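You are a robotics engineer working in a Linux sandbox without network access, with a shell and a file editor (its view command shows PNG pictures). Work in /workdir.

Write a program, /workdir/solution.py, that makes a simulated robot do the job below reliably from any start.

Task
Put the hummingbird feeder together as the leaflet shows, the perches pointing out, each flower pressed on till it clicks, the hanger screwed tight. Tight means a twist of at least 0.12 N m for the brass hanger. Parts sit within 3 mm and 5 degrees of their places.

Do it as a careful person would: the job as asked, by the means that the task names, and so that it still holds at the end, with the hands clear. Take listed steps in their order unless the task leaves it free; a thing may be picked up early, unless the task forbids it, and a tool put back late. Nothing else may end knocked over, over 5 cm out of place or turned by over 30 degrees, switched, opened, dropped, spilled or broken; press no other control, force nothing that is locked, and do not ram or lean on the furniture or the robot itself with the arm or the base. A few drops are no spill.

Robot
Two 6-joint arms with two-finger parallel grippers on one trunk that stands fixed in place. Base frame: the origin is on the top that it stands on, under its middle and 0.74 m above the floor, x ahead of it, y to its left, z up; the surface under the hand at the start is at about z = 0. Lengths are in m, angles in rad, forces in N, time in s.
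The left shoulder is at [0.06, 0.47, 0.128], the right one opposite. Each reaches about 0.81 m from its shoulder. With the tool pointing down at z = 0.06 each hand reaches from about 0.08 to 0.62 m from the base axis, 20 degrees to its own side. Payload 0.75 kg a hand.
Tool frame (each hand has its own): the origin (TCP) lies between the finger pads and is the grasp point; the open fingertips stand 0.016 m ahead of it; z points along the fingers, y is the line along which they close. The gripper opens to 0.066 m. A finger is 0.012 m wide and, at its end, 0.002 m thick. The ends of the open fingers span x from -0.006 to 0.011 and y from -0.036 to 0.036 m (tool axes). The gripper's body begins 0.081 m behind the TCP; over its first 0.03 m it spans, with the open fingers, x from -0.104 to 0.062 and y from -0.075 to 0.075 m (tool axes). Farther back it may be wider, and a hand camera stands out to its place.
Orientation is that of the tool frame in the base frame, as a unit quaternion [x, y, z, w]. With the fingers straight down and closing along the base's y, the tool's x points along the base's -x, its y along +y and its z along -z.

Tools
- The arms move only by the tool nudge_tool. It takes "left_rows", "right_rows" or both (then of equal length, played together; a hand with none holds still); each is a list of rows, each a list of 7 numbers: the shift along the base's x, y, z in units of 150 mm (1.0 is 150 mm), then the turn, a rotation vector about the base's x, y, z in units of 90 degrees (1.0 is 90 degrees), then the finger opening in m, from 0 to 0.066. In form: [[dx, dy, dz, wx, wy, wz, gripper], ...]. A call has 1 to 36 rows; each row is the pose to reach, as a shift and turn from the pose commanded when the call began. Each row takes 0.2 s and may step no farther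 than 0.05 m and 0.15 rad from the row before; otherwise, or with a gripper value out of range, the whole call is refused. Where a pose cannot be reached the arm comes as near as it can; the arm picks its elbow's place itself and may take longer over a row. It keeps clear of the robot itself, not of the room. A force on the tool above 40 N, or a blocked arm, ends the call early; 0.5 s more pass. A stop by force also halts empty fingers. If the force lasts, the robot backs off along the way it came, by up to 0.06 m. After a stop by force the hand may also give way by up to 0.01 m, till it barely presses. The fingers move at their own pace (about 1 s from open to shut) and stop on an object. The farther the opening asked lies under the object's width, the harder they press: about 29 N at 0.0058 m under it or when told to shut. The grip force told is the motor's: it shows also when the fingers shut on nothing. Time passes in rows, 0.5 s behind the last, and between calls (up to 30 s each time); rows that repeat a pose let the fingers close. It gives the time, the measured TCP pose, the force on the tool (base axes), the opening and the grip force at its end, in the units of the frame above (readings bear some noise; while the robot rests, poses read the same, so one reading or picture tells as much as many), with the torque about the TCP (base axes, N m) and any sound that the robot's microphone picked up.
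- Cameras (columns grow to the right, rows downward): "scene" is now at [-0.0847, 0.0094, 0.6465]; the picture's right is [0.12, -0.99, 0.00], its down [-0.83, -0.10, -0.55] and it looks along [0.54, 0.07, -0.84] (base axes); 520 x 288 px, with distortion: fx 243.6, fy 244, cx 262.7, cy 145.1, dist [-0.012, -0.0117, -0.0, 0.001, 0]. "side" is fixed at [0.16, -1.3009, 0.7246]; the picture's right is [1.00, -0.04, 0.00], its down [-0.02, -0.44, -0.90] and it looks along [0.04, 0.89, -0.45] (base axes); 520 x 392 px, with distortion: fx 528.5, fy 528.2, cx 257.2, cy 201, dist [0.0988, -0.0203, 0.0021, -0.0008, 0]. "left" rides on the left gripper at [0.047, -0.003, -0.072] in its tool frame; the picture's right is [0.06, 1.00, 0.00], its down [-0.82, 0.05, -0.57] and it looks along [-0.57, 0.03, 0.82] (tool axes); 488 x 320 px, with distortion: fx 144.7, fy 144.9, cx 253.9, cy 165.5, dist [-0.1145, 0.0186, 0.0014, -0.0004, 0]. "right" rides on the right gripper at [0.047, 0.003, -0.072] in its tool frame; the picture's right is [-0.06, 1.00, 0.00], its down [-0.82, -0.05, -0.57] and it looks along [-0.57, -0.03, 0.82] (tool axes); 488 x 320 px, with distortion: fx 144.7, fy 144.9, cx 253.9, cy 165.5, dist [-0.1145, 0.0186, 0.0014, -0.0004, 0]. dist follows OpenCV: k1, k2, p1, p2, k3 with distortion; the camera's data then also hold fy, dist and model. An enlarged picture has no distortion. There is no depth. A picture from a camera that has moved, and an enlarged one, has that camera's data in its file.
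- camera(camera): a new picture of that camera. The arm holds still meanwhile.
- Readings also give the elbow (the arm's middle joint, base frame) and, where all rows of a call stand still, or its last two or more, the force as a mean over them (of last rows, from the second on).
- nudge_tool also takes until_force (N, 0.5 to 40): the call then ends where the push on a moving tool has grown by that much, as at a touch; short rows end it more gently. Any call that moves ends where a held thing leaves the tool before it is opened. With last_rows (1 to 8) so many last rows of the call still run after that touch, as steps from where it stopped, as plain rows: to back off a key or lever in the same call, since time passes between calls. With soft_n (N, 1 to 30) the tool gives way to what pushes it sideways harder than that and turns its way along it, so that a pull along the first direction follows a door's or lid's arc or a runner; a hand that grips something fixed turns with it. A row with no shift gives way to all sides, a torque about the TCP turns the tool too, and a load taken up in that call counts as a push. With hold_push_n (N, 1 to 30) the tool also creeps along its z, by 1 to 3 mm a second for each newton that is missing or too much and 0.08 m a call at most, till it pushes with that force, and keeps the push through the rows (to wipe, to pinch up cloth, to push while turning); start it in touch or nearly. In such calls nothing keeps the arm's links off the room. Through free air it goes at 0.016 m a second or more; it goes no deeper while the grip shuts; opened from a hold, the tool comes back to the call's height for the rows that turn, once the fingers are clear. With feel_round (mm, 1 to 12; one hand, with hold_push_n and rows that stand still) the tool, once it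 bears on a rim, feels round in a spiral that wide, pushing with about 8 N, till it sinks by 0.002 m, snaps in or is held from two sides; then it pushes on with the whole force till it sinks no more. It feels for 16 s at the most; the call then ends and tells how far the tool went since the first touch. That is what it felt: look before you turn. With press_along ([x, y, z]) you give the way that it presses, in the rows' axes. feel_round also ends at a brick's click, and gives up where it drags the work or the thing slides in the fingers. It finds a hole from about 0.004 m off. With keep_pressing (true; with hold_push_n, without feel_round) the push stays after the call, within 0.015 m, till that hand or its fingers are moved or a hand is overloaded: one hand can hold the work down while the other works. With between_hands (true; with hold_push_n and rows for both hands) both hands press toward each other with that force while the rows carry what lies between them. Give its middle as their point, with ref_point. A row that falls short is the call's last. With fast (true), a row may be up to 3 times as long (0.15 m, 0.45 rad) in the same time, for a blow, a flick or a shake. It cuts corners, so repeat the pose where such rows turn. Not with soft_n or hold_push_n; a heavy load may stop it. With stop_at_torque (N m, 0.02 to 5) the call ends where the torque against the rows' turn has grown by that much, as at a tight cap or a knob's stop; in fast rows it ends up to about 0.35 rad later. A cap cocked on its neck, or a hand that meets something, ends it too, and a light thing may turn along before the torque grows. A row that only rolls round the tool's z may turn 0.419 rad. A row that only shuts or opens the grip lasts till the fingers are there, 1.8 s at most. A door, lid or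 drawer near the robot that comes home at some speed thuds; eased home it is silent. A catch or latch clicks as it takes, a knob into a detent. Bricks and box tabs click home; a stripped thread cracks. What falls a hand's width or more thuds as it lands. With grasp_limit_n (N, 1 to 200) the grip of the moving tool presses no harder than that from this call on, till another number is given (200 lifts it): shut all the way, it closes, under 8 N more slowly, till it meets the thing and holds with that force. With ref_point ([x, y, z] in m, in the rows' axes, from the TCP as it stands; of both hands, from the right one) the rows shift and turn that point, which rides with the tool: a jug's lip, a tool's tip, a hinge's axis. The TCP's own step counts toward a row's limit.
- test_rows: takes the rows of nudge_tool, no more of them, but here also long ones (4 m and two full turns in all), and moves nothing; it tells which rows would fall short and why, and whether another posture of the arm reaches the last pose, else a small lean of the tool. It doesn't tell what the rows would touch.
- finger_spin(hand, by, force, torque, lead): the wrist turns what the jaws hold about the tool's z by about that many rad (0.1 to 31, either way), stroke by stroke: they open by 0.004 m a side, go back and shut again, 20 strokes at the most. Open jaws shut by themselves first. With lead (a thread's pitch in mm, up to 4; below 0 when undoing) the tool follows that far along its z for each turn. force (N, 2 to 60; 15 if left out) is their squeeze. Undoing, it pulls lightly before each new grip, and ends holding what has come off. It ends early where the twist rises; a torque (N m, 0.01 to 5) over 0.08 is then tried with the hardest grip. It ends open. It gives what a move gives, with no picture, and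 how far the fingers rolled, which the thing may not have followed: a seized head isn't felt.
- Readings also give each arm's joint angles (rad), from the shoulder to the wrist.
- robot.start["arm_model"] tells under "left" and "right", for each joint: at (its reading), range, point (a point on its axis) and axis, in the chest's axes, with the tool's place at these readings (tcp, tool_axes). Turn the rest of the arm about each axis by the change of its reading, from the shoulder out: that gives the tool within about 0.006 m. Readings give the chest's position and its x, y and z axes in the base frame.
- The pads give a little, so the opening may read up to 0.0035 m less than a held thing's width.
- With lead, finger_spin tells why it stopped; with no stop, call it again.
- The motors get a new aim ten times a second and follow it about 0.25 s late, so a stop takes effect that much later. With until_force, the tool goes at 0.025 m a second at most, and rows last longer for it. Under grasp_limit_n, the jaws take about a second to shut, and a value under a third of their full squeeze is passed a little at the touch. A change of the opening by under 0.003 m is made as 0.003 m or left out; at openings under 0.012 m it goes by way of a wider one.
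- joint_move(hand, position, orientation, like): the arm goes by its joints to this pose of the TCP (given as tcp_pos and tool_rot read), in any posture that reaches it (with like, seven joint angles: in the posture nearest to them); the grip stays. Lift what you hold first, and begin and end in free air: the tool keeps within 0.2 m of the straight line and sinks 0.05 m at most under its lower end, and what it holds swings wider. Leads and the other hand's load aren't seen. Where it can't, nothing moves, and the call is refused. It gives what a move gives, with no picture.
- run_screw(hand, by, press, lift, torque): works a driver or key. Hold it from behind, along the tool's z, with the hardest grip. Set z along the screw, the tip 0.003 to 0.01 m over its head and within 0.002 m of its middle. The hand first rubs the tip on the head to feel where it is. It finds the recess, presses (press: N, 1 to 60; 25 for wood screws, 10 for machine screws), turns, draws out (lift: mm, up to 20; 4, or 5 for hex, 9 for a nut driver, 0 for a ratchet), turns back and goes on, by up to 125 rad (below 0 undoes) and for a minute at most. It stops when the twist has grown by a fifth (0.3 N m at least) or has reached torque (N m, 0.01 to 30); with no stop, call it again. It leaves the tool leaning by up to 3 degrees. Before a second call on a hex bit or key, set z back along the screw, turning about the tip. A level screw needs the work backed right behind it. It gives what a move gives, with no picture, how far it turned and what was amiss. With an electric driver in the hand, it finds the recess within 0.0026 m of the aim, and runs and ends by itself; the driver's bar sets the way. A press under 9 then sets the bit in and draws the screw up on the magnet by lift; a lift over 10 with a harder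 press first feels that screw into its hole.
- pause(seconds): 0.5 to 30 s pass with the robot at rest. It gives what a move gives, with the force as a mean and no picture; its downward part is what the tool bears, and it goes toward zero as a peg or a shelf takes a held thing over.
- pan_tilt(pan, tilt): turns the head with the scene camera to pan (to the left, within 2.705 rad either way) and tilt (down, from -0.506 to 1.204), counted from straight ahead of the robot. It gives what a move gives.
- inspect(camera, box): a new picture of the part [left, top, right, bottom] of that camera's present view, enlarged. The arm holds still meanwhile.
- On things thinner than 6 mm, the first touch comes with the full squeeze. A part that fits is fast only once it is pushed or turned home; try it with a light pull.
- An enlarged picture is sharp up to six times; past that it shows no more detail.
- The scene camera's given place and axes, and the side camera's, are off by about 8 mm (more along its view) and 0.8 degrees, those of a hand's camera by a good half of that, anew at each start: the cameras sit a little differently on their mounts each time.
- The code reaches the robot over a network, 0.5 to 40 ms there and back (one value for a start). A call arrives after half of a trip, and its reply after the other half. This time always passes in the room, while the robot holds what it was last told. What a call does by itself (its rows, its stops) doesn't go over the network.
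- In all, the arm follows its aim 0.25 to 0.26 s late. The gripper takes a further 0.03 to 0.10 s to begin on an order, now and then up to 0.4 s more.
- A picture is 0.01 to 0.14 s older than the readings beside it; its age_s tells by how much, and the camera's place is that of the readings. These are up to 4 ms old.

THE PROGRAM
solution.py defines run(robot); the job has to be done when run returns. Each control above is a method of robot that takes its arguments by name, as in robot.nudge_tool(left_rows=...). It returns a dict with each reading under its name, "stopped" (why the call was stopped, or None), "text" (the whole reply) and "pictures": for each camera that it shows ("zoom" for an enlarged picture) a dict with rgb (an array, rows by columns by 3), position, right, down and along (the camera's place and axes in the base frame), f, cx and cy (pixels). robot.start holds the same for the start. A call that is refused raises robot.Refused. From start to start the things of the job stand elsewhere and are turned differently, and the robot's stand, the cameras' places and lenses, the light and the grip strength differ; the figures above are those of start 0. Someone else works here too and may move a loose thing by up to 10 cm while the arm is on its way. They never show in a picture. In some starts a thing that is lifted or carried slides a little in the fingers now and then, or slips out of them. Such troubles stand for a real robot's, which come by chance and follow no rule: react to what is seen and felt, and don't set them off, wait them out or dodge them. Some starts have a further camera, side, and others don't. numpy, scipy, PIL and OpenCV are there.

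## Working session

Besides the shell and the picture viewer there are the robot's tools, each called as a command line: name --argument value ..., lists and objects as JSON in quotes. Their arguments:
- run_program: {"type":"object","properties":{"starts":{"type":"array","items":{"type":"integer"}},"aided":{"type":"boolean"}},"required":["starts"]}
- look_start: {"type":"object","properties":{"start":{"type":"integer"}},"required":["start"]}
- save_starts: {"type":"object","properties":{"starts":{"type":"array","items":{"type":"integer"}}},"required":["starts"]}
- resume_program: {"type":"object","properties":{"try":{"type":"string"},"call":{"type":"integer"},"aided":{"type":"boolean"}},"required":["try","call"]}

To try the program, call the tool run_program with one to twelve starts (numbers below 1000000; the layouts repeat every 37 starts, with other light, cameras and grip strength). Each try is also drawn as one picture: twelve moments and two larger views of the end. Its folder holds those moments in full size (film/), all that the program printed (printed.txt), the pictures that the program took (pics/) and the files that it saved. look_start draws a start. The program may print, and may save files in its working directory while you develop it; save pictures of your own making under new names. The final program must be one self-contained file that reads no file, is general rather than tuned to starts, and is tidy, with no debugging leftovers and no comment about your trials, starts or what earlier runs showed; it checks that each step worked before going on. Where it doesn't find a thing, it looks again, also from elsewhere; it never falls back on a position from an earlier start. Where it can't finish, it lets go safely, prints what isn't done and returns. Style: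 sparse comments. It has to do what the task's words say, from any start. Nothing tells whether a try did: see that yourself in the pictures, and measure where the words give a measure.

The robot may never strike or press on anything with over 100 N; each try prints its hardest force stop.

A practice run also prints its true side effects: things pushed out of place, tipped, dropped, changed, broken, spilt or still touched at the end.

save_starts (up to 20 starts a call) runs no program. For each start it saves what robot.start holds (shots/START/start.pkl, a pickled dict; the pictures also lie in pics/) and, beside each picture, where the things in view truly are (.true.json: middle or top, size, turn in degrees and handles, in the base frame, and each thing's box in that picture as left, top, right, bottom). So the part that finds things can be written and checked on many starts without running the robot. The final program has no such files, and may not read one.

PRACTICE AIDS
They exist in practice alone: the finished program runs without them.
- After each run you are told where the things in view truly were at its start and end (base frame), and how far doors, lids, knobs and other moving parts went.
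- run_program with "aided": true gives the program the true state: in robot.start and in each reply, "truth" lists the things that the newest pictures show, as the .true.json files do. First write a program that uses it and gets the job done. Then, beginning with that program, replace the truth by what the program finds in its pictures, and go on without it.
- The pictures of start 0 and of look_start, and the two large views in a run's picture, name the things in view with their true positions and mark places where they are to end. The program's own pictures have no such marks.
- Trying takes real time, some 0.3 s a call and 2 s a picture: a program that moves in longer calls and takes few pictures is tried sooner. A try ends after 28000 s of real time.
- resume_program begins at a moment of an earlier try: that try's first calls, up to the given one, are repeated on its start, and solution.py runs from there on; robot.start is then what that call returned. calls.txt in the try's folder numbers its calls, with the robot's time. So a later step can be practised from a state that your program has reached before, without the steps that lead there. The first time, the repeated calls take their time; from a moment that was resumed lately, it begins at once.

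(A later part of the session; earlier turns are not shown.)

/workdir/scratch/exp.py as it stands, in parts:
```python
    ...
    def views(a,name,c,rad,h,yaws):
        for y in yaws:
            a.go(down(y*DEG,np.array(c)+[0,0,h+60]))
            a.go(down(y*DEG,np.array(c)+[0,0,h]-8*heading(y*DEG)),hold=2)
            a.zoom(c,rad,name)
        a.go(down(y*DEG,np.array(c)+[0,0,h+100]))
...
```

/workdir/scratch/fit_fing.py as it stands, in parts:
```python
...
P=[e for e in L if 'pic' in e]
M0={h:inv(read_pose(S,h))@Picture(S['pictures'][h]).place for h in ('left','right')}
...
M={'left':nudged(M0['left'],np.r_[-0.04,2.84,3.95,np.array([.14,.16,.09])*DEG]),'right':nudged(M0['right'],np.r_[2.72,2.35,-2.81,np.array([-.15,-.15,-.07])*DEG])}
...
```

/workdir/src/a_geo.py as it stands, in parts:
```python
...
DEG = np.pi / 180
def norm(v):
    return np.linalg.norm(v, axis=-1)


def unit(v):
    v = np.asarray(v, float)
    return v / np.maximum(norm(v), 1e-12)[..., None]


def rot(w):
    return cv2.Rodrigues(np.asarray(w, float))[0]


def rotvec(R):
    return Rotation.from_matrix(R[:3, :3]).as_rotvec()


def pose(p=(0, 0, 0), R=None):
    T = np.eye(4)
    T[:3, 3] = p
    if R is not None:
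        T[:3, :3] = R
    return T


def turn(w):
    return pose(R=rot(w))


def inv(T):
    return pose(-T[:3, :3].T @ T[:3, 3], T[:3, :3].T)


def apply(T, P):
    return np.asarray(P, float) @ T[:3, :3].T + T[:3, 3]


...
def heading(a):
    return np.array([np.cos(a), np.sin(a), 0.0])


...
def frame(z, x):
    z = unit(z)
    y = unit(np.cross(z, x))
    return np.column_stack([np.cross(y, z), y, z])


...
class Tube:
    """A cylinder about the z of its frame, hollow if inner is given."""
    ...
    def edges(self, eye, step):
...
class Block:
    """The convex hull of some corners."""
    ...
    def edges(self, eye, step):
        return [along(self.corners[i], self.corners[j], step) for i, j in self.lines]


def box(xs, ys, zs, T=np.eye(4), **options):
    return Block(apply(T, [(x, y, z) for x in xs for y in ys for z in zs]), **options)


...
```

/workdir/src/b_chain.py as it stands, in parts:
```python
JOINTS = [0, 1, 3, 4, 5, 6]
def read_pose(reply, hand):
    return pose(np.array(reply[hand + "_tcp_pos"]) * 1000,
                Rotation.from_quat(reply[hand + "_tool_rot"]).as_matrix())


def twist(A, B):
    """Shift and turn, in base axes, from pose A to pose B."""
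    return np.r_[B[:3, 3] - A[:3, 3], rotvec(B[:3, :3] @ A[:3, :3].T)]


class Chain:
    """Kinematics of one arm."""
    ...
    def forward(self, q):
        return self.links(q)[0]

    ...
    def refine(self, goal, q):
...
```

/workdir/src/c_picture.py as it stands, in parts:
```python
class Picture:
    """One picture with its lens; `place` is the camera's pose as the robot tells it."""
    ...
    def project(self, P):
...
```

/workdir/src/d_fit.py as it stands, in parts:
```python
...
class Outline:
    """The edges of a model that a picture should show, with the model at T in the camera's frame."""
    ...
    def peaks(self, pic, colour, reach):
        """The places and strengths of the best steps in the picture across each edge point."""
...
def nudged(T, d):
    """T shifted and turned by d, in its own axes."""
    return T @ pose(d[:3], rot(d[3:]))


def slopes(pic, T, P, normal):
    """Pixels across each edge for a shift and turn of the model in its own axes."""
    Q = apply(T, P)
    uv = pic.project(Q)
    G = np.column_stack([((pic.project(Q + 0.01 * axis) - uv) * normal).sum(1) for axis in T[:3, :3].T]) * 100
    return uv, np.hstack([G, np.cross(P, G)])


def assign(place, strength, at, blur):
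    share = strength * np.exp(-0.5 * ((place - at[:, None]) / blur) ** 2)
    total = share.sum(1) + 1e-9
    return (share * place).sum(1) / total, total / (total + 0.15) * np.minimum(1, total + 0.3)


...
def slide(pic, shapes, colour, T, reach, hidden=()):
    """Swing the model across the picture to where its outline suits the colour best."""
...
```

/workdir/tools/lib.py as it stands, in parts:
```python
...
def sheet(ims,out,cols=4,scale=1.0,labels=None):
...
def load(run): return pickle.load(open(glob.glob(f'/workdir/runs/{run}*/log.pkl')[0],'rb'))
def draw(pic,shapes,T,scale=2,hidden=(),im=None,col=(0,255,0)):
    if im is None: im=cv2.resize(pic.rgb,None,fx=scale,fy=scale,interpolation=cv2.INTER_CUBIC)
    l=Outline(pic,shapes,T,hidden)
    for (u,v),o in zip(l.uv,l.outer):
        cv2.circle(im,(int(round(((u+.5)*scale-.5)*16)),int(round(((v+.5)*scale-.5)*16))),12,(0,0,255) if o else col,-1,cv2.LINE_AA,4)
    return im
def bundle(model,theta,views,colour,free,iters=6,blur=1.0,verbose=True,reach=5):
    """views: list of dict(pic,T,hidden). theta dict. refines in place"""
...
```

View /workdir/scratch/a.png

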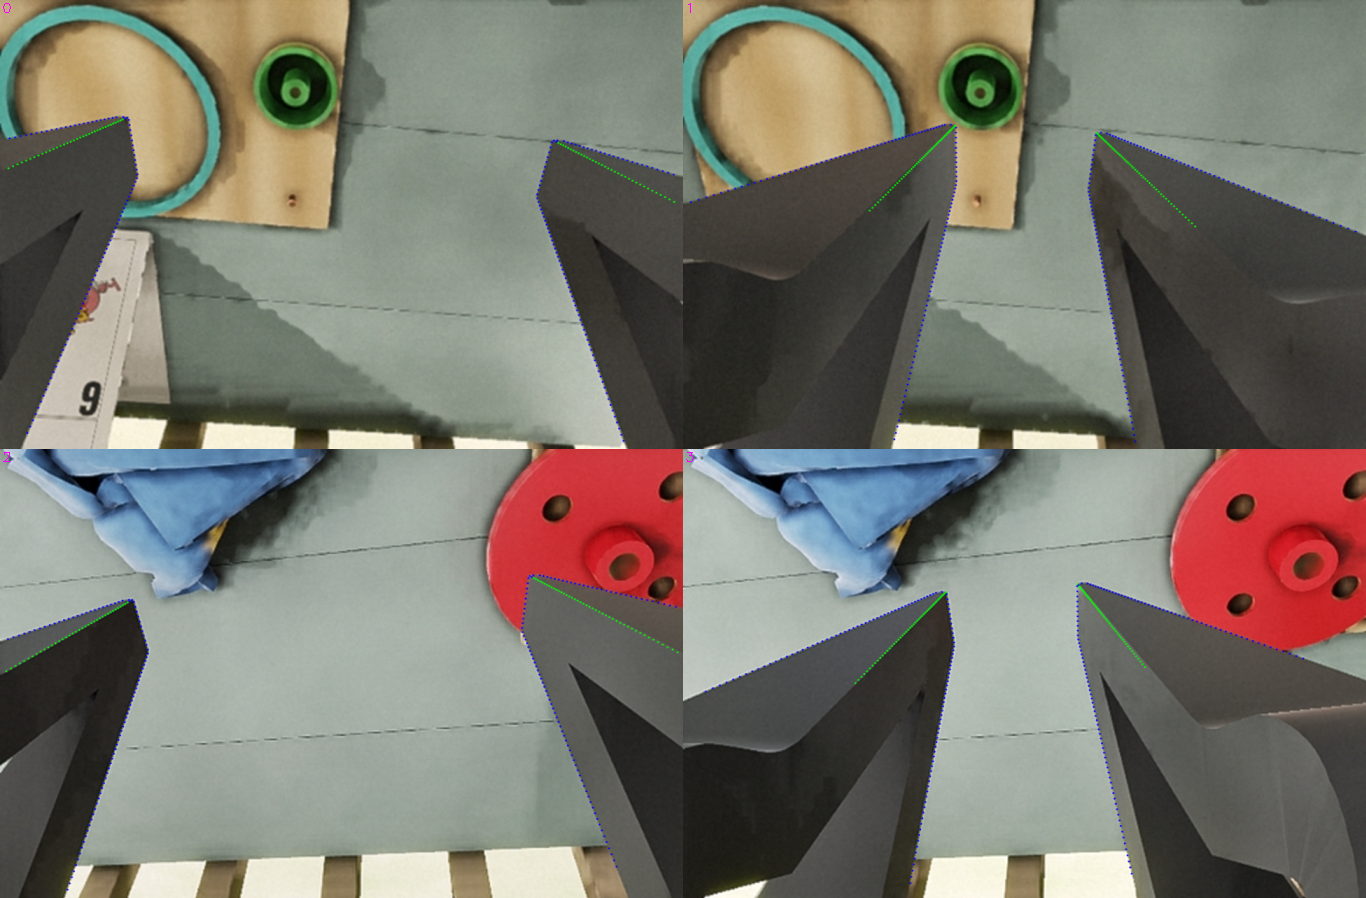

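```bash
cd /workdir
cat > scratch/fit_parts.py <<'EOF'
__name__='x'
exec(open('/workdir/scratch/fit_fing.py').read())
import json
OFF={'left':np.array([0.12,0.37,0.05,-0.87,0.23,2.01])*DEG,'right':np.array([1.65,0.87,-0.42,-4.25,-1.08,4.69])*DEG}
def camera(e):
    h=e['h'];C=Chain(S,h);pic=Picture(e['pic'])
    q=C.refine(pic.place@inv(M0[h]),np.array(e['r'][h+'_joint angles'])[JOINTS])
    return pic,C.forward(q+OFF[h])@M[h]
def fingers(g):
    c=[(x,y,15.3) for x in (8,-2) for y in (0,1.5)]+[(x,y,-25) for x in (15.8,-16.6) for y in (4,20)]
    return [Block([(x,s*(g/2+y),z) for x,y,z in c]) for s in (-1,1)]
RX=rot(X*np.pi/2)
def perch(t):
    return [box((-t['a'],t['a']),(-t['a'],t['a']),(0,t['h'])),box((-t['i'],t['i']),(-t['i'],t['i']),(t['h']-0.01,t['h']+.01),solid=False),
        box((t['a']-1,t['b']),(-t['s'],t['s']),(t['s0'],t['s1'])),Tube(t['r'],-t['l'],t['l'],at=(t['b'],0,t['bz']),R=RX)]
def moat(t):
    return [Tube(t['R'],0,t['H'],t['Ri'],drawn='tbsT'),Tube(t['Ri'],0,3,t['i'],drawn=''),Tube(t['c'],3,t['h'],t['i'],drawn='tTs')]
def gasket(t):
    return [Tube(t['R'],t['f'],t['H'],t['Ri'],drawn='tbT'),Tube(t['Rs'],0,t['f'],t['Ri'],drawn='bB')]
def cover(t):
    return [Tube(t['R'],0,t['H'],drawn='tb'),Tube(t['c'],t['H'],t['h'],t['i'],drawn='tTs')]+[Tube(t['o'],0,t['H'],at=t['p']*heading(k*np.pi/2),solid=False,drawn='t') for k in range(4)]
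def guard(t):
    return [Tube(t['r'],0,t['n']),Tube(t['R'],t['n'],t['H']),Tube(t['g'],0,t['H']+.01,solid=False,drawn='t')]
def flower(t):
    return [Tube(t['R'],0,t['n'],t['Ri'],drawn='bsB'),Tube(t['c'],t['n'],t['H'],t['i'],drawn='T')]+[Tube(t['p'],t['n'],t['H'],at=t['q']*heading(k*0.4*np.pi),drawn='tb') for k in range(5)]
def hanger(t):
    s=[Tube(t['R'],0,t['H']),Tube(t['r'],t['H'],t['c']-t['q'],drawn='s')]
    for k in range(16):
        a=k*np.pi/8; d=np.array([np.cos(a),0,np.sin(a)]); l=t['q']*np.tan(np.pi/16)*1.1
        s.append(Tube(t['w'],-l,l,at=d*t['q']+Z*t['c'],R=frame(np.cross(d,Y),Y),drawn='s'))
    return s
def place(c,yaw,off,R=None):
    R=rot(Z*yaw*DEG) if R is None else R
    return pose(np.array(c)-R@np.array(off,float),R)
hx=unit([70,-10,0])
J=dict(
 perch=(perch,'red',dict(a=7.5,h=16,i=4.6,b=32,s=3,s0=5,s1=11,r=2.8,l=24,bz=8),[(range(0,4),place([268,243,18],90,[13.5,0,8]))],('l','h')),
 moat=(moat,'green',dict(R=25,Ri=22.3,H=20,c=7.5,i=3.3,h=25),[(range(8,11),place([355,382,23],0,[0,0,12.5]))],('R',)),
 gasket=(gasket,'teal',dict(R=70,Ri=62,H=10.5,f=6,Rs=66),[(range(11,14),place([391,264,15],0,[0,0,5]))],('R','H')),
 cover=(cover,'red',dict(R=74.5,H=9,c=14,h=34,i=8,o=8.5,p=46),[(range(14,18),place([394,-262,27],50,[0,0,17]))],('p','h')),
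 guard=(guard,'dark',dict(r=4,R=7.5,n=15,H=25,g=5.8),[(range(18,22),place([347,-94,23],0,[0,0,12.5]))],('R','H')),
 flower=(flower,'yellow',dict(R=10,Ri=8,n=19.5,H=22,c=9,i=4.3,p=7.5,q=10),[(range(22,26),place([157,-80,11],173+90,[0,0,11])),(range(26,30),place([184,-343,14],0,[0,0,11],rot(X*77*DEG)))],('H',)),
 hanger=(hanger,'brass',dict(R=11,H=16,r=2.3,c=60,q=13,w=2.2),[(range(4,8),pose([312,330,21],frame([-70,12,3],Y)))],()),
)
def still(n,run='003'):
    d=json.load(open(f'runs/{run}_start0/pics/{n}_zoom.json')); d['rgb']=np.array(Image.open(f'runs/{run}_start0/pics/{n}_zoom.png').convert('RGB'))
    return Picture(d)
SIDE=dict(perch=['015','016'],moat=['016'],gasket=['016'],cover=['018'],guard=['018'],flower=['017'],hanger=['016'])
ims=[]
for name in sys.argv[1:]:
    model,col,th,sets,fixed=J[name]; views=[]
    for ks,W in sets:
        obs=[(*camera(P[k]),[(fingers(66),inv(M[P[k]['h']]),1.5)]) for k in ks]+[(still(n),still(n).place,()) for n in SIDE[name]]
        for pic,cam,hid in obs:
            best=None
            for a in (np.arange(0,72,12)*DEG if name=='flower' else np.arange(-45,45,15)*DEG if name=='hanger' else [0]):
                T,s=slide(pic,model(th),col,inv(cam)@W@turn(Z*a),30 if len(hid) else 50,hid)
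                T,s=fit(pic,model(th),col,T,12,prior=(T,np.diag([0,0,0,1,1,.1])*2000 if len(hid) else np.diag([0,0,0,1,1,.01])*2e4),hidden=hid)
                if not len(hid): T[:3,3]*=norm(inv(cam)@W@[0,0,0,1])/norm(T[:3,3]); T,s=fit(pic,model(th),col,T,6,prior=(T,np.diag([1,1,1,2e4,2e4,100])))
                if best is None or s>best[1]: best=T,s
            views.append(dict(pic=pic,T=best[0],hidden=hid,stiff=1e4 if len(hid) else 1e6,cam=cam,W=W))
    print(name); bundle(model,th,views,col,[k for k in th if k not in fixed],iters=10)
    for v in views: print('  ',twist(v['W'],v['cam']@v['T'])/np.r_[1,1,1,DEG,DEG,DEG],end='')
    print()
    for v in (views[0],views[-3],views[-1]):
        im=draw(v['pic'],model(th),v['T'],4 if not len(v['hidden']) else 1.5,v['hidden'])
        if not len(v['hidden']):
            c=(v['pic'].project(apply(v['T'],[0,0,10]))[0]*4).astype(int); im=im[max(0,c[1]-240):c[1]+240,max(0,c[0]-366):c[0]+366]
        ims.append(im)
sheet(ims,'scratch/a.png',3,0.85)
EOF
time python3 scratch/fit_parts.py perch moat gasket cover
```

```text
perch
rms 0.51 a=7.46(0.01) i=4.59(0.01) b=31.97(0.03) s=2.91(0.01) s0=5.14(0.09) s1=6.27(0.07) r=2.79(0.01) bz=5.00(0.06)
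   [-1.64 -0.38 -3.03 -0.41 -0.54 -0.33]   [ 0.28 -0.28 -1.98  0.19  0.2   0.25]   [-0.31 -0.27 -0.55 -0.47  1.32  0.2 ]   [-0.9  -0.13 -2.12  1.71 -0.48 -0.42]   [-2.49 17.55 14.51  0.31  0.02 -0.24]   [-2.12 21.54 13.58 -1.18 -0.47  0.01]
moat
rms 0.38 Ri=21.91(0.01) H=19.47(0.13) c=8.10(0.01) i=3.48(0.02) h=23.73(0.13)
   [-1.07  0.58 -0.4  -0.41  0.49 -0.16]   [-0.19  1.27  0.17 -0.08 -0.01  0.22]   [-0.91  2.27 -0.26  0.68  0.32  0.28]   [-0.55 33.15 12.83 -0.05  0.15 11.17]
gasket
rms 0.37 Ri=62.78(0.02) f=8.29(0.11) Rs=64.86(0.14)
   [-0.43  1.52 -1.09 -0.74 -0.23  0.02]   [ 0.04  1.35 -0.48  0.28  0.86  0.12]   [-0.23  0.89 -0.92  0.85 -0.26 -0.01]   [-2.23 17.41 16.64  0.89  0.07  0.26]
cover
rms 0.31 R=74.21(0.05) H=8.96(0.06) c=15.98(0.03) i=8.42(0.04) o=8.13(0.03)
   [ 2.88 -0.1  -1.81 -0.11  0.68 -0.17]   [ 2.94  0.31 -1.72 -0.08  0.63 -0.08]   [ 2.28  0.03 -2.18 -0.08  0.11 -0.12]   [ 2.49  0.   -1.89  0.21  0.08 -0.15]   [-2.6   7.49 14.72  0.94  0.14  0.43]
real	0m3.529s
user	0m3.652s
sys	0m0.112s
```

View /workdir/scratch/a.png

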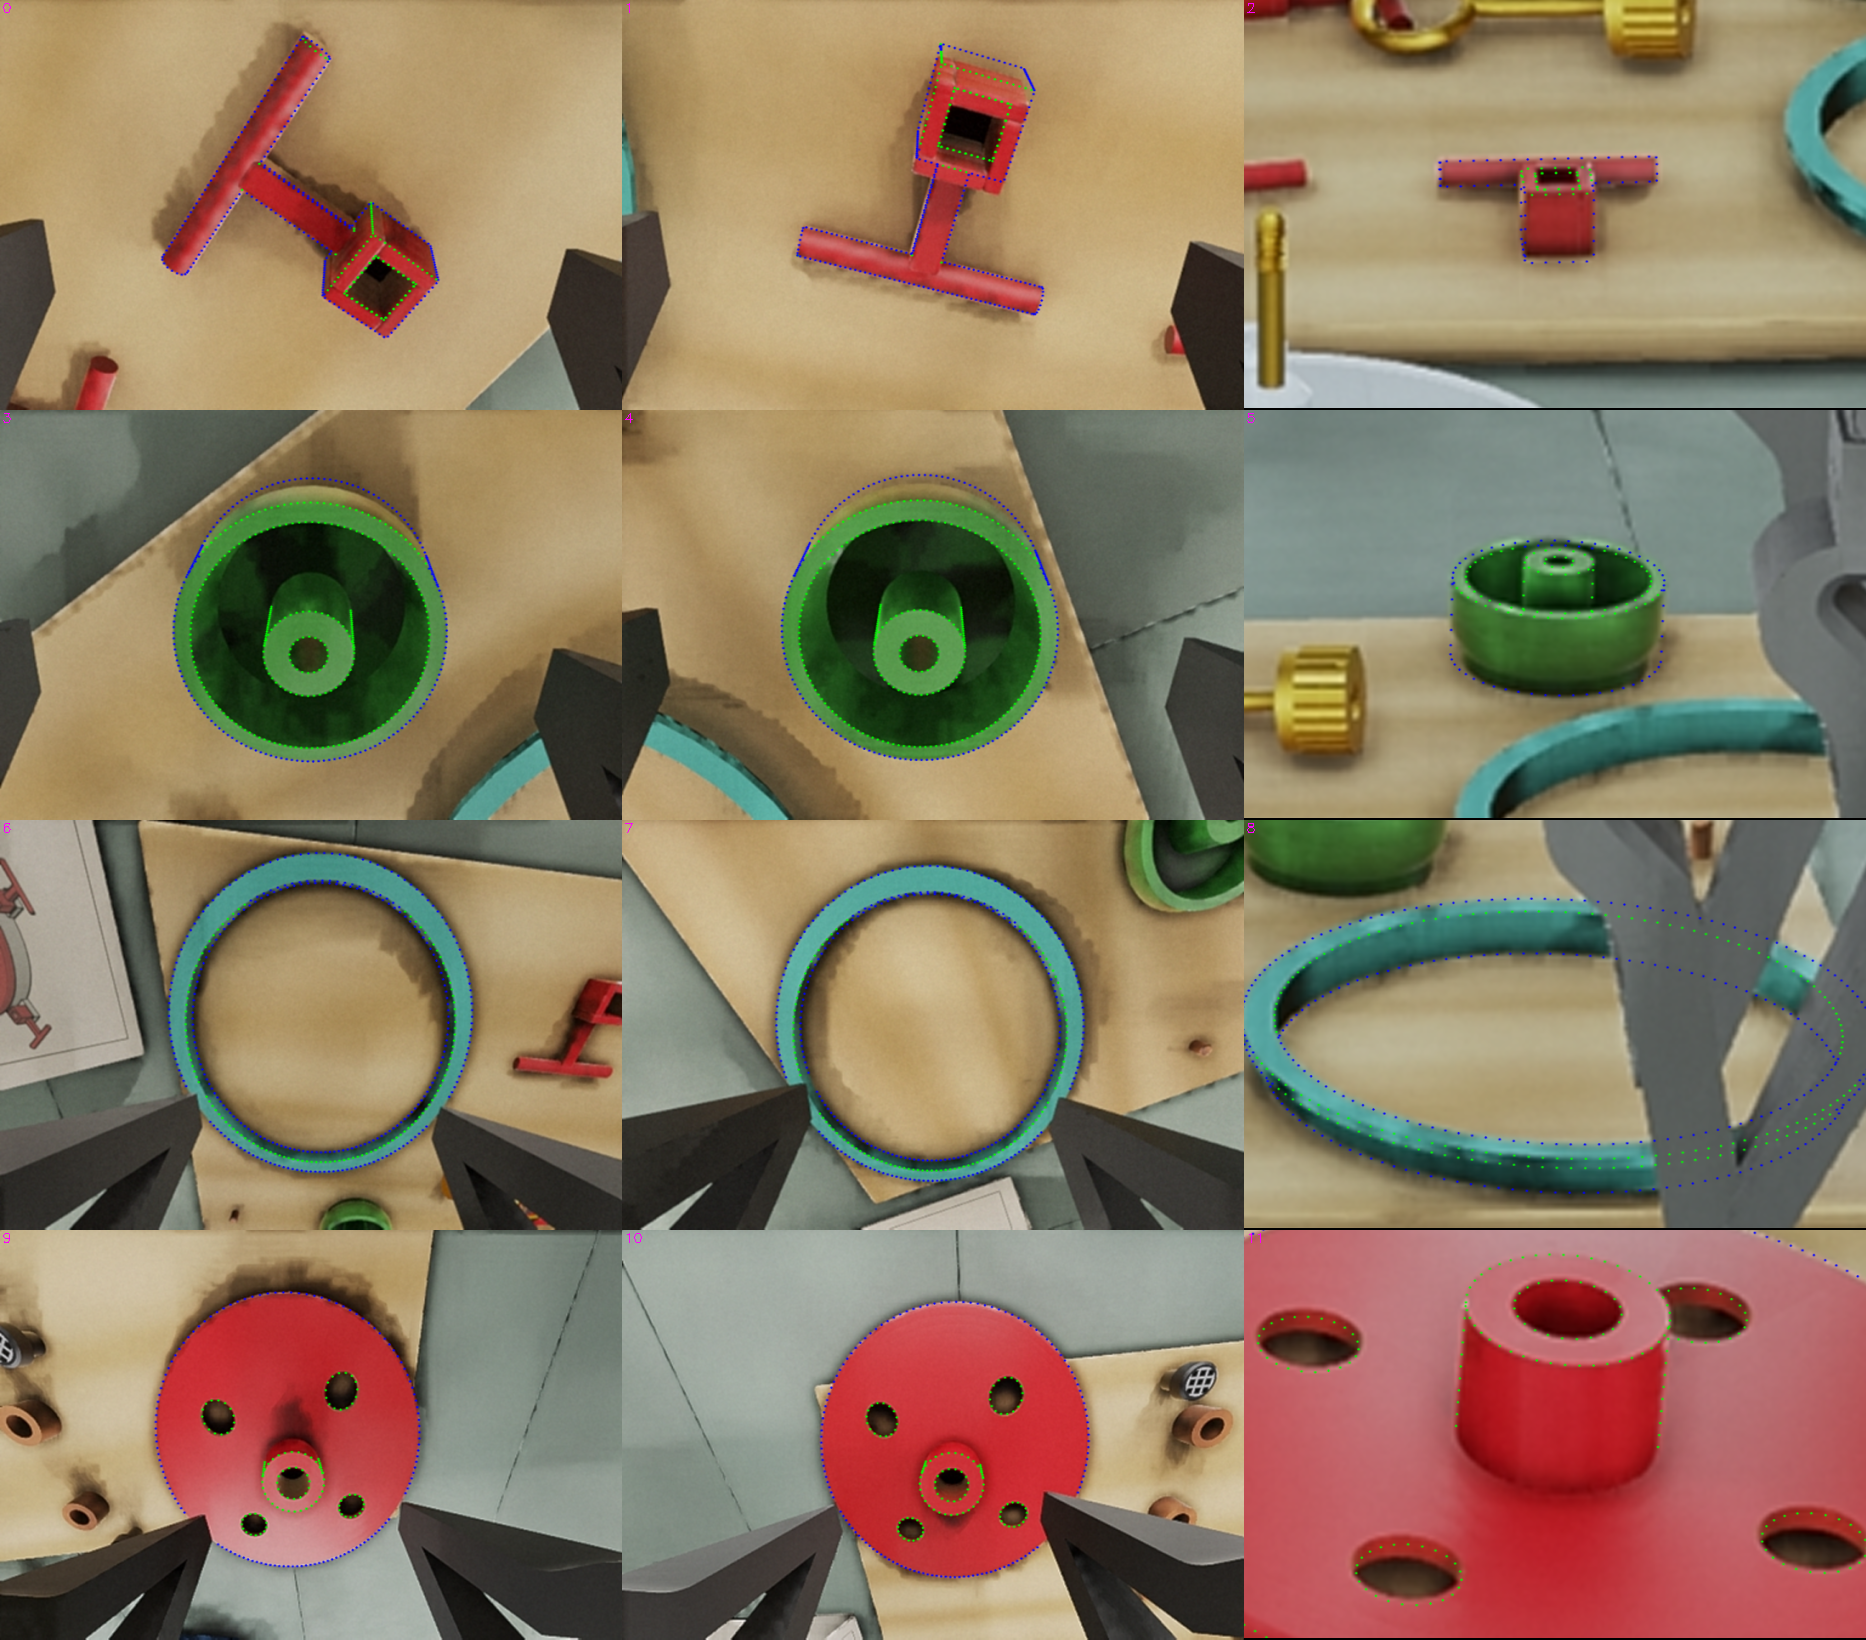

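```bash
cd /workdir; sed -i 's/s0=5,s1=11,r=2.8,l=24,bz=8/s0=0.5,s1=5.5,r=2.8,l=24,bz=3/' scratch/fit_parts.py; time python3 scratch/fit_parts.py perch guard flower hanger
```

```text
perch
rms 0.44 a=7.35(0.01) i=4.48(0.01) b=31.03(0.03) s=2.92(0.01) s0=0.89(0.11) s1=5.49(0.06) r=2.82(0.01) bz=3.21(0.05)
   [-0.92  0.63 -0.58  0.28  0.08 -0.3 ]   [ 0.04  0.61 -0.21  0.08 -0.52  0.01]   [-0.21  1.06  0.09 -0.27  0.06 -0.18]   [-0.73  1.1  -0.07 -0.46 -0.    0.03]   [-3.08 11.06 19.75  0.01 -0.19 -0.41]   [-2.73 14.96 18.   -0.2  -0.45 -0.23]
guard
rms 0.63 r=3.58(0.02) n=15.91(0.04) g=5.64(0.01)
   [-0.18 -0.39 -3.24 -0.32  1.02  0.01]   [ 1.24  1.15 -3.3   0.22 -1.11 -0.01]   [ 1.69  0.25 -4.8   1.01  3.98  0.22]   [ 1.39 -0.96 -2.91  1.08  0.76  0.47]   [-0.52 23.15  7.88  0.42  0.07  6.83]
flower
rms 0.44 R=11.16(0.01) Ri=8.89(0.04) n=19.51(0.01) c=9.00(0.50) i=4.30(0.50) p=8.62(0.01) q=8.94(0.02)
   [ 0.72  1.12  4.57  0.2   0.68 36.33]   [-1.01  0.62  4.36 -0.12  0.33 36.22]   [-0.59 -1.17  4.43  0.28  0.2  36.35]   [ 0.87 -1.04  4.23  0.77  0.06 36.25]   [ -3.35 -19.06  33.34   2.18   1.34  36.52]   [  4.43  -1.4    3.73  -0.32 -17.25   2.38]   [  2.92  -1.79   3.69  -0.56 -17.4    2.41]   [  2.22  -0.19   3.92  -0.82 -17.27   2.3 ]   [  3.75   0.66   3.82  -0.46 -16.97   2.27]   [ -2.92 -22.24  35.97   1.63 -17.01   3.02]
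hanger
rms 0.73 R=11.22(0.05) H=16.82(0.08) r=1.82(0.02) c=62.00(0.26) q=13.20(0.06) w=2.27(0.02)
   [-9.03  2.9  -1.82  4.47 -1.78 -1.22]   [ -8.11   6.75 -18.6   12.24   4.79  -1.56]   [-4.96 -2.2  -5.07 30.14 -9.8  -4.62]   [-10.62  -0.96  -4.72  21.52  -6.45  -6.7 ]   [-10.14   1.98  25.29 -33.17   2.79   3.62]
real	0m6.590s
user	0m6.745s
sys	0m0.124s
```

View /workdir/scratch/a.png

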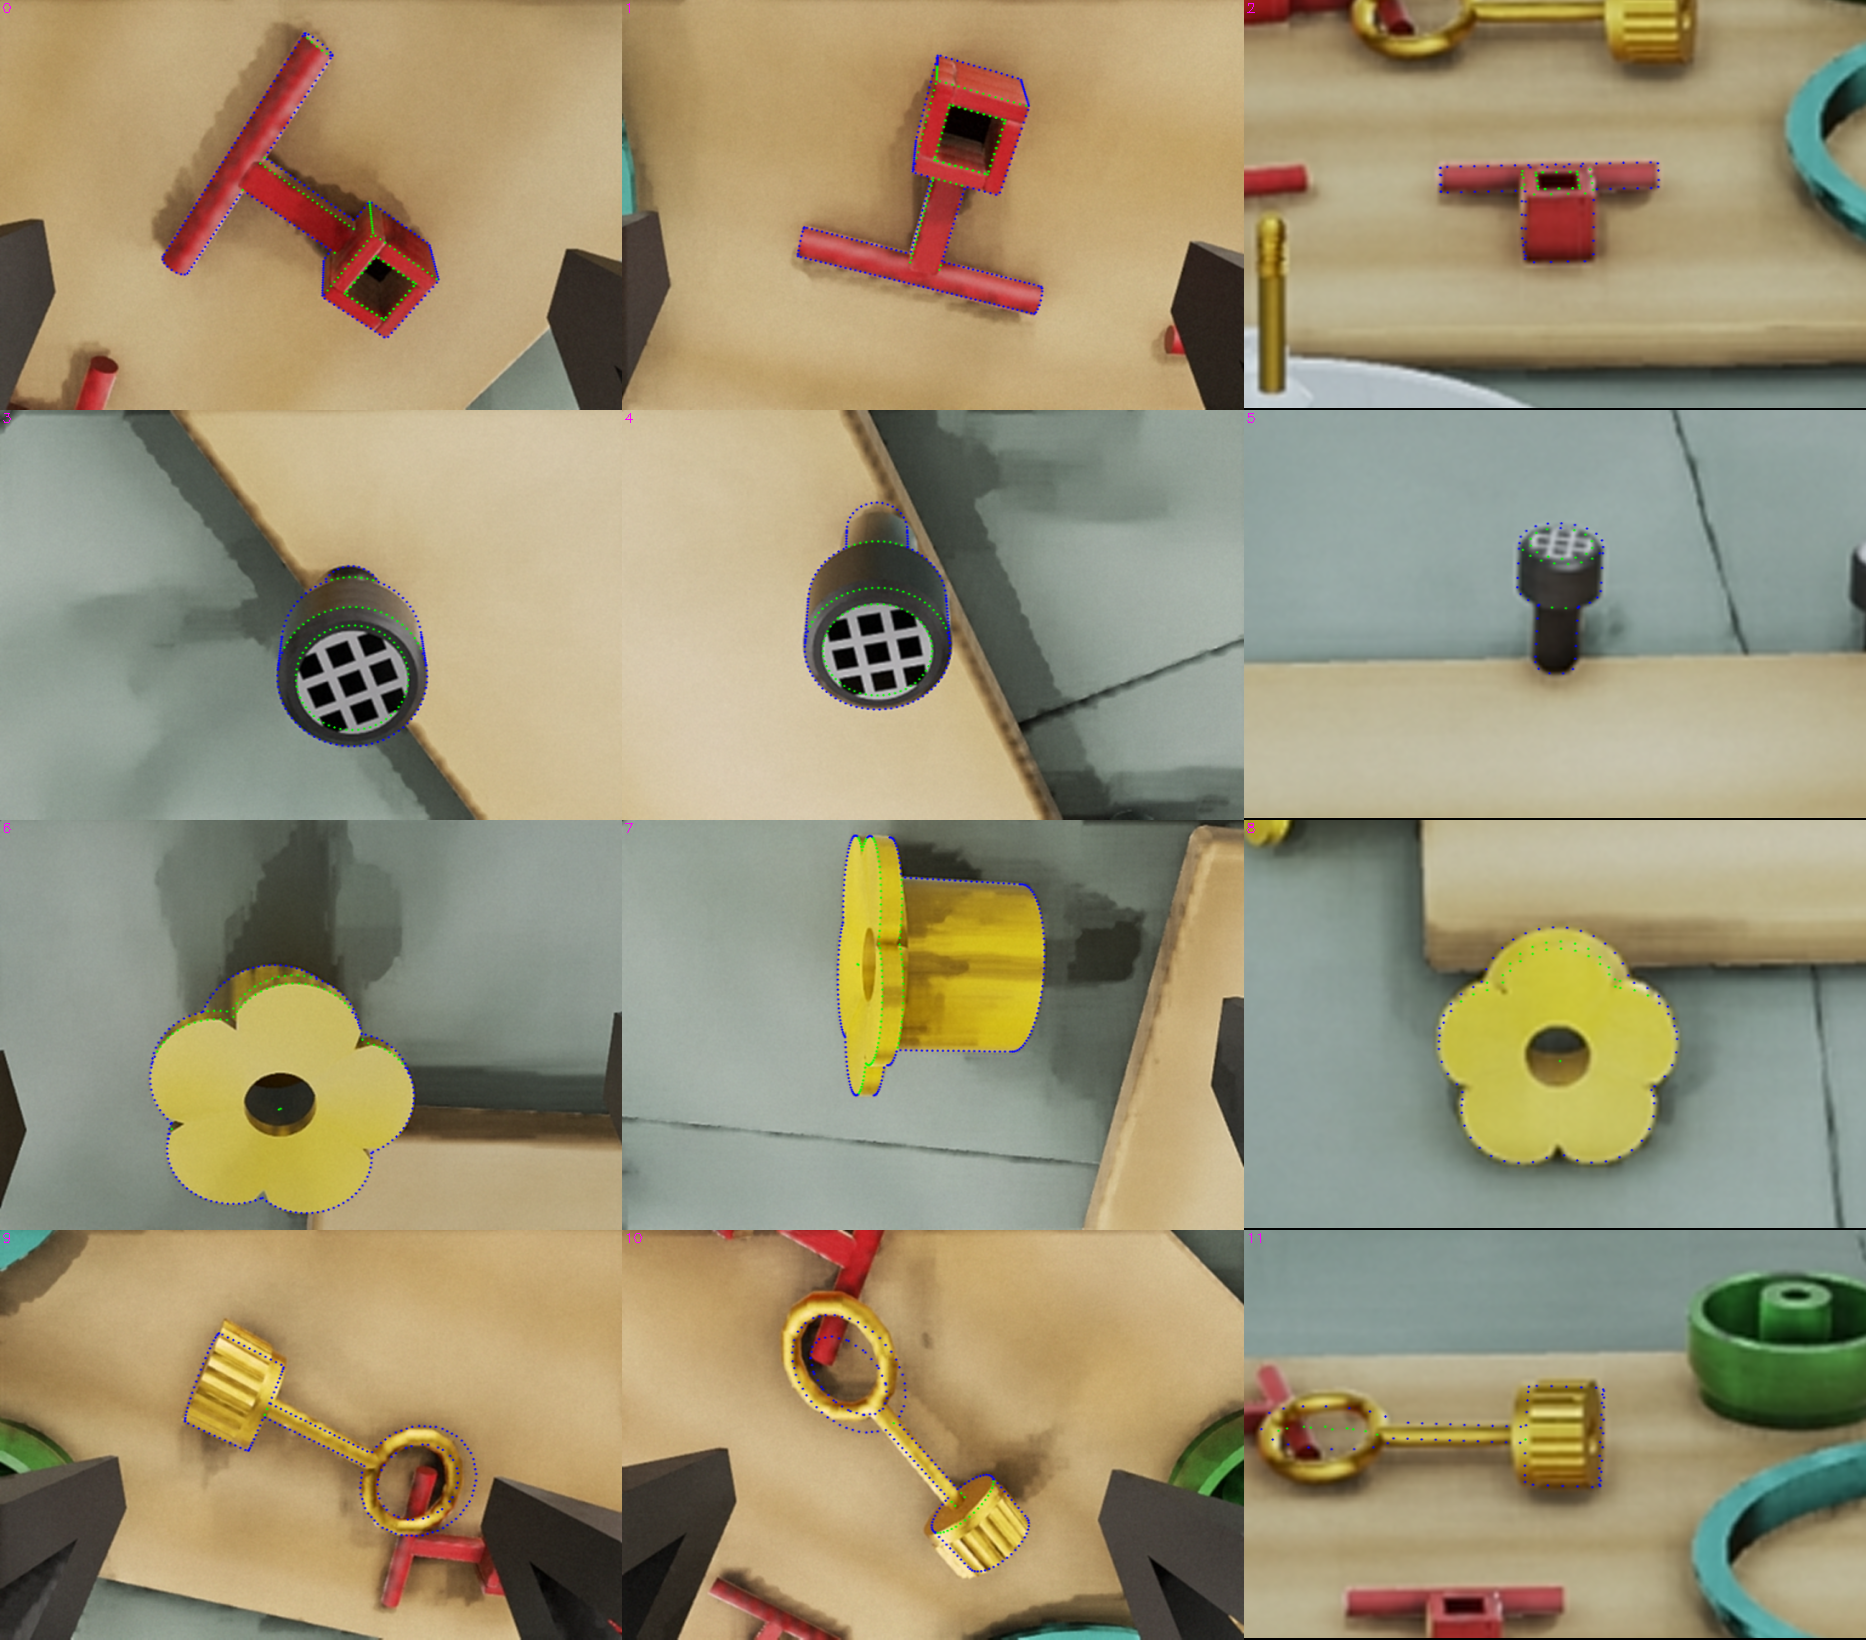

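```bash
cd /workdir; cat >> tools/lib.py <<'EOF'
def bundle2(model,theta,views,colour,free,iters=8,sig=(0.4,0.15)):
    """views: pic, cam (world), key of shared pose in Ws; camera may deviate by sig"""
    Ws={v['key']:v['cam']@v['T'] for v in views}; keys=list(Ws)
    for k in keys:
        Ts=[v['cam']@v['T'] for v in views if v['key']==k and not v.get('loose')]; Ws[k]=Ts[0].copy(); Ws[k][:3,3]=np.mean([T[:3,3] for T in Ts],0)
    n=len(free); N=n+6*len(keys)+6*len(views)
    for it in range(iters):
        H=np.eye(N)*1e-3; g=np.zeros(N); shapes=model(theta); res=[]
        H[:n,:n]+=np.eye(n)*3
        for iv,v in enumerate(views):
            pic=v['pic']; T=v['T']
            line=Outline(pic,shapes,T,v.get('hidden',()))
            place,strength=line.peaks(pic,colour,5)
            uv,J=slopes(pic,T,line.P,line.normal)
            goal,w=assign(place,strength,np.zeros(len(uv)),max(1,2.5-it*0.4)); w=w*min(1,80/len(w))*4
            eye=inv(T)[:3,3]; step=4*norm(eye)/pic.f
            A=np.zeros((len(uv),N)); o=n+6*len(keys)+6*iv; A[:,o:o+6]=J
            for k,name in enumerate(free):
                t2=dict(theta); t2[name]+=1e-5
                P=np.concatenate([P for s in model(t2) for P,D in s.edges(eye,step)])
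                if len(P)>line.index.max():
                    d=P[line.index]-line.P
                    if np.abs(d).max()<1e-2: A[:,k]=(J[:,:3]*d).sum(1)/1e-5
            H+=A.T@(A*w[:,None]); g+=A.T@(w*goal); res.append(np.sqrt((w*goal**2).sum()/w.sum()))
            e=inv(v['cam']@T)@Ws[v['key']]; r=np.r_[e[:3,3],rotvec(e)]
            B=np.zeros((6,N)); B[:,o:o+6]=np.eye(6); ok=n+6*keys.index(v['key']); B[:,ok:ok+6]=-np.eye(6)
            ww=np.r_[[(20 if v.get('loose') else sig[0])**-2]*3,[((1 if v.get('loose') else sig[1])*DEG)**-2]*3]
            H+=B.T@(B*ww[:,None]); g+=B.T@(ww*r)
        for i in range(len(keys)): H[n+6*i+3:n+6*i+6,n+6*i+3:n+6*i+6]+=np.eye(3)*30
        d=np.linalg.solve(H,g)
        for k,name in enumerate(free): theta[name]+=d[k]
        for i,k in enumerate(keys): Ws[k]=nudged(Ws[k],d[n+6*i:n+6*i+6])
        for iv,v in enumerate(views): o=n+6*len(keys)+6*iv; v['T']=nudged(v['T'],d[o:o+6])
    sd=np.sqrt(np.diag(np.linalg.inv(H)))
    print('rms',np.round(np.mean(res),2),' '.join(f'{k}={theta[k]:.2f}({s:.2f})' for k,s in zip(free,sd)))
    return Ws
EOF
python3 - <<'EOF'
s=open('/workdir/scratch/fit_parts.py').read()
s=s.replace("return [Tube(t['r'],0,t['n']),Tube(t['R'],t['n'],t['H']),Tube(t['g'],0,t['H']+.01,solid=False,drawn='t')]",
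 "return [Tube(t['r'],t['c0'],t['n'],drawn='s'),Tube(t['r0'],0,2,drawn='b'),Tube(t['R'],t['n'],t['c1'],drawn='bts'),Tube(t['g'],20,t['H'],drawn='t')]")
s=s.replace("dict(r=4,R=7.5,n=15,H=25,g=5.8)","dict(r=3.8,r0=3,c0=1.5,R=7.5,n=15,H=25,g=5.8,c1=23.5)").replace("('R','H')),\n flower","('c0',)),\n flower")
s=s.replace("Tube(t['c'],t['n'],t['H'],t['i'],drawn='T')]","Tube(t['i'],t['n'],t['H'],drawn='t',solid=False),Tube(8,t['n'],t['H'],drawn='')]")
s=s.replace("dict(R=10,Ri=8,n=19.5,H=22,c=9,i=4.3,p=7.5,q=10)","dict(R=10.8,Ri=8.6,n=19,H=21.5,i=4.4,p=8.3,q=8.7)").replace("[0,0,11],rot(X*77*DEG)))],('H',))","[0,0,11],rot(X*77*DEG)@rot(Z*-17*DEG)))],())")
s=s.replace("dict(R=11,H=16,r=2.3,c=60,q=13,w=2.2),[(range(4,8),pose([312,330,21],frame([-70,12,3],Y)))]","dict(R=12,H=16,r=2.1,c=63,q=12.8,w=2.3),[(range(4,8),pose([303,328,22],frame([-70,15,0],Y)))]")
s=s.replace("dict(a=7.5,h=16,i=4.6,b=32,","dict(a=7.4,h=16,i=4.5,b=31,").replace("('l','h'))","())")
s=s.replace("return [Tube(t['R'],0,t['H'],t['Ri'],drawn='tbsT'),","return [Tube(t['R'],t['H']-1,t['H'],t['Ri'],drawn='tT'),Tube(t['Rb'],0,t['H']-1,21,drawn='b'),").replace("dict(R=25,Ri=22.3,H=20,c=7.5,i=3.3,h=25)","dict(R=25,Rb=23,Ri=22,H=20,c=8,i=3.5,h=24.5)").replace("12.5]))],('R',))","12.5]))],())")
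s=s.replace("cam=cam,W=W))","cam=cam,W=W,key=ks[0],loose=not len(hid)))")
s=s.replace("bundle(model,th,views,col,[k for k in th if k not in fixed],iters=10)","Ws=bundle2(model,th,views,col,[k for k in th if k not in fixed],iters=12); print([(w[:3,3],w[:3,2]) for w in Ws.values()])")
s=s.replace("    for v in views: print('  ',twist","    for v in []: print('  ',twist")
s=s.replace("np.arange(-45,45,15)","np.arange(-60,61,15)").replace("('p','h'))","())").replace("('R','H'))","('H',))")
open('/workdir/scratch/fit_parts.py','w').write(s)
EOF
python3 scratch/fit_parts.py perch moat gasket cover; python3 scratch/fit_parts.py guard flower hanger
cat > scratch/t1.py <<'EOF'
exec(open('/workdir/tools/lib.py').read())
S,L=load('005')
for h in ('left','right'):
    M=[inv(read_pose(e['r'],h))@Picture(e['pic']).place for e in L if 'pic' in e and e['h']==h]
    print(np.mean([m[:3,3] for m in M],0),np.std([m[:3,3] for m in M],0),np.std([rotvec(inv(M[0])@m) for m in M],0)*1000, np.mean(M,0)[:3,:3].ravel().round(4).tolist())
EOF
python3 scratch/t1.py
```

```text
perch
rms 0.44 a=7.31(0.03) h=15.87(0.14) i=4.43(0.02) b=30.79(0.11) s=2.89(0.03) s0=0.81(0.24) s1=5.38(0.17) r=2.78(0.02) l=23.85(0.09) bz=2.97(0.16)
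[(array([267.51, 230.49,  10.83]), array([-0., -0.,  1.]))]

moat
rms 0.29 R=24.77(0.10) Rb=21.66(0.58) Ri=21.69(0.09) H=21.17(0.41) c=8.02(0.04) i=3.45(0.04) h=25.27(0.41)
[(array([354.24, 383.44,  10.08]), array([ 0., -0.,  1.]))]

gasket
rms 0.37 R=69.81(0.23) Ri=62.62(0.20) f=8.22(0.24) Rs=64.67(0.35)
[(array([390.79, 265.28,   9.32]), array([ 0., -0.,  1.]))]

cover
rms 0.32 R=74.01(0.23) H=10.81(0.16) c=15.99(0.07) h=35.19(0.21) i=8.43(0.09) o=8.17(0.05) p=45.91(0.15)
[(array([ 396.63, -261.94,    6.78]), array([0.01, 0.  , 1.  ]))]

guard
rms 0.34 r=4.08(0.12) r0=3.88(0.06) R=7.42(0.03) n=15.28(0.18) H=24.52(0.18) g=5.45(0.02) c1=23.26(0.18)
[(array([347.96, -93.89,  10.39]), array([0., 0., 1.]))]

flower
rms 0.43 R=11.42(0.03) Ri=9.10(0.10) n=19.91(0.05) H=22.44(0.06) i=4.30(0.03) p=8.84(0.03) q=9.10(0.04)
[(array([157.21, -80.11,   1.65]), array([ 0.01, -0.  ,  1.  ])), (array([ 187.36, -332.73,   12.71]), array([-0.03, -0.97,  0.23]))]

hanger
rms 0.57 R=11.99(0.05) H=15.87(0.07) r=2.30(0.03) c=62.61(0.22) q=12.57(0.05) w=2.26(0.02)
[(array([302.76, 329.38,  24.48]), array([-0.96,  0.27, -0.11]))]

[ 47.42  -2.7  -72.36] [0.31 0.34 0.14] [1.05 1.25 0.91] [0.0592, -0.8165, -0.5743, 0.9982, 0.0486, 0.0338, 0.0004, -0.5753, 0.8179]
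[ 47.74   3.06 -71.9 ] [0.62 0.51 0.22] [1.32 0.98 0.7 ] [-0.06, -0.8165, -0.5741, 0.9982, -0.0486, -0.0352, 0.0008, -0.5752, 0.818]
```

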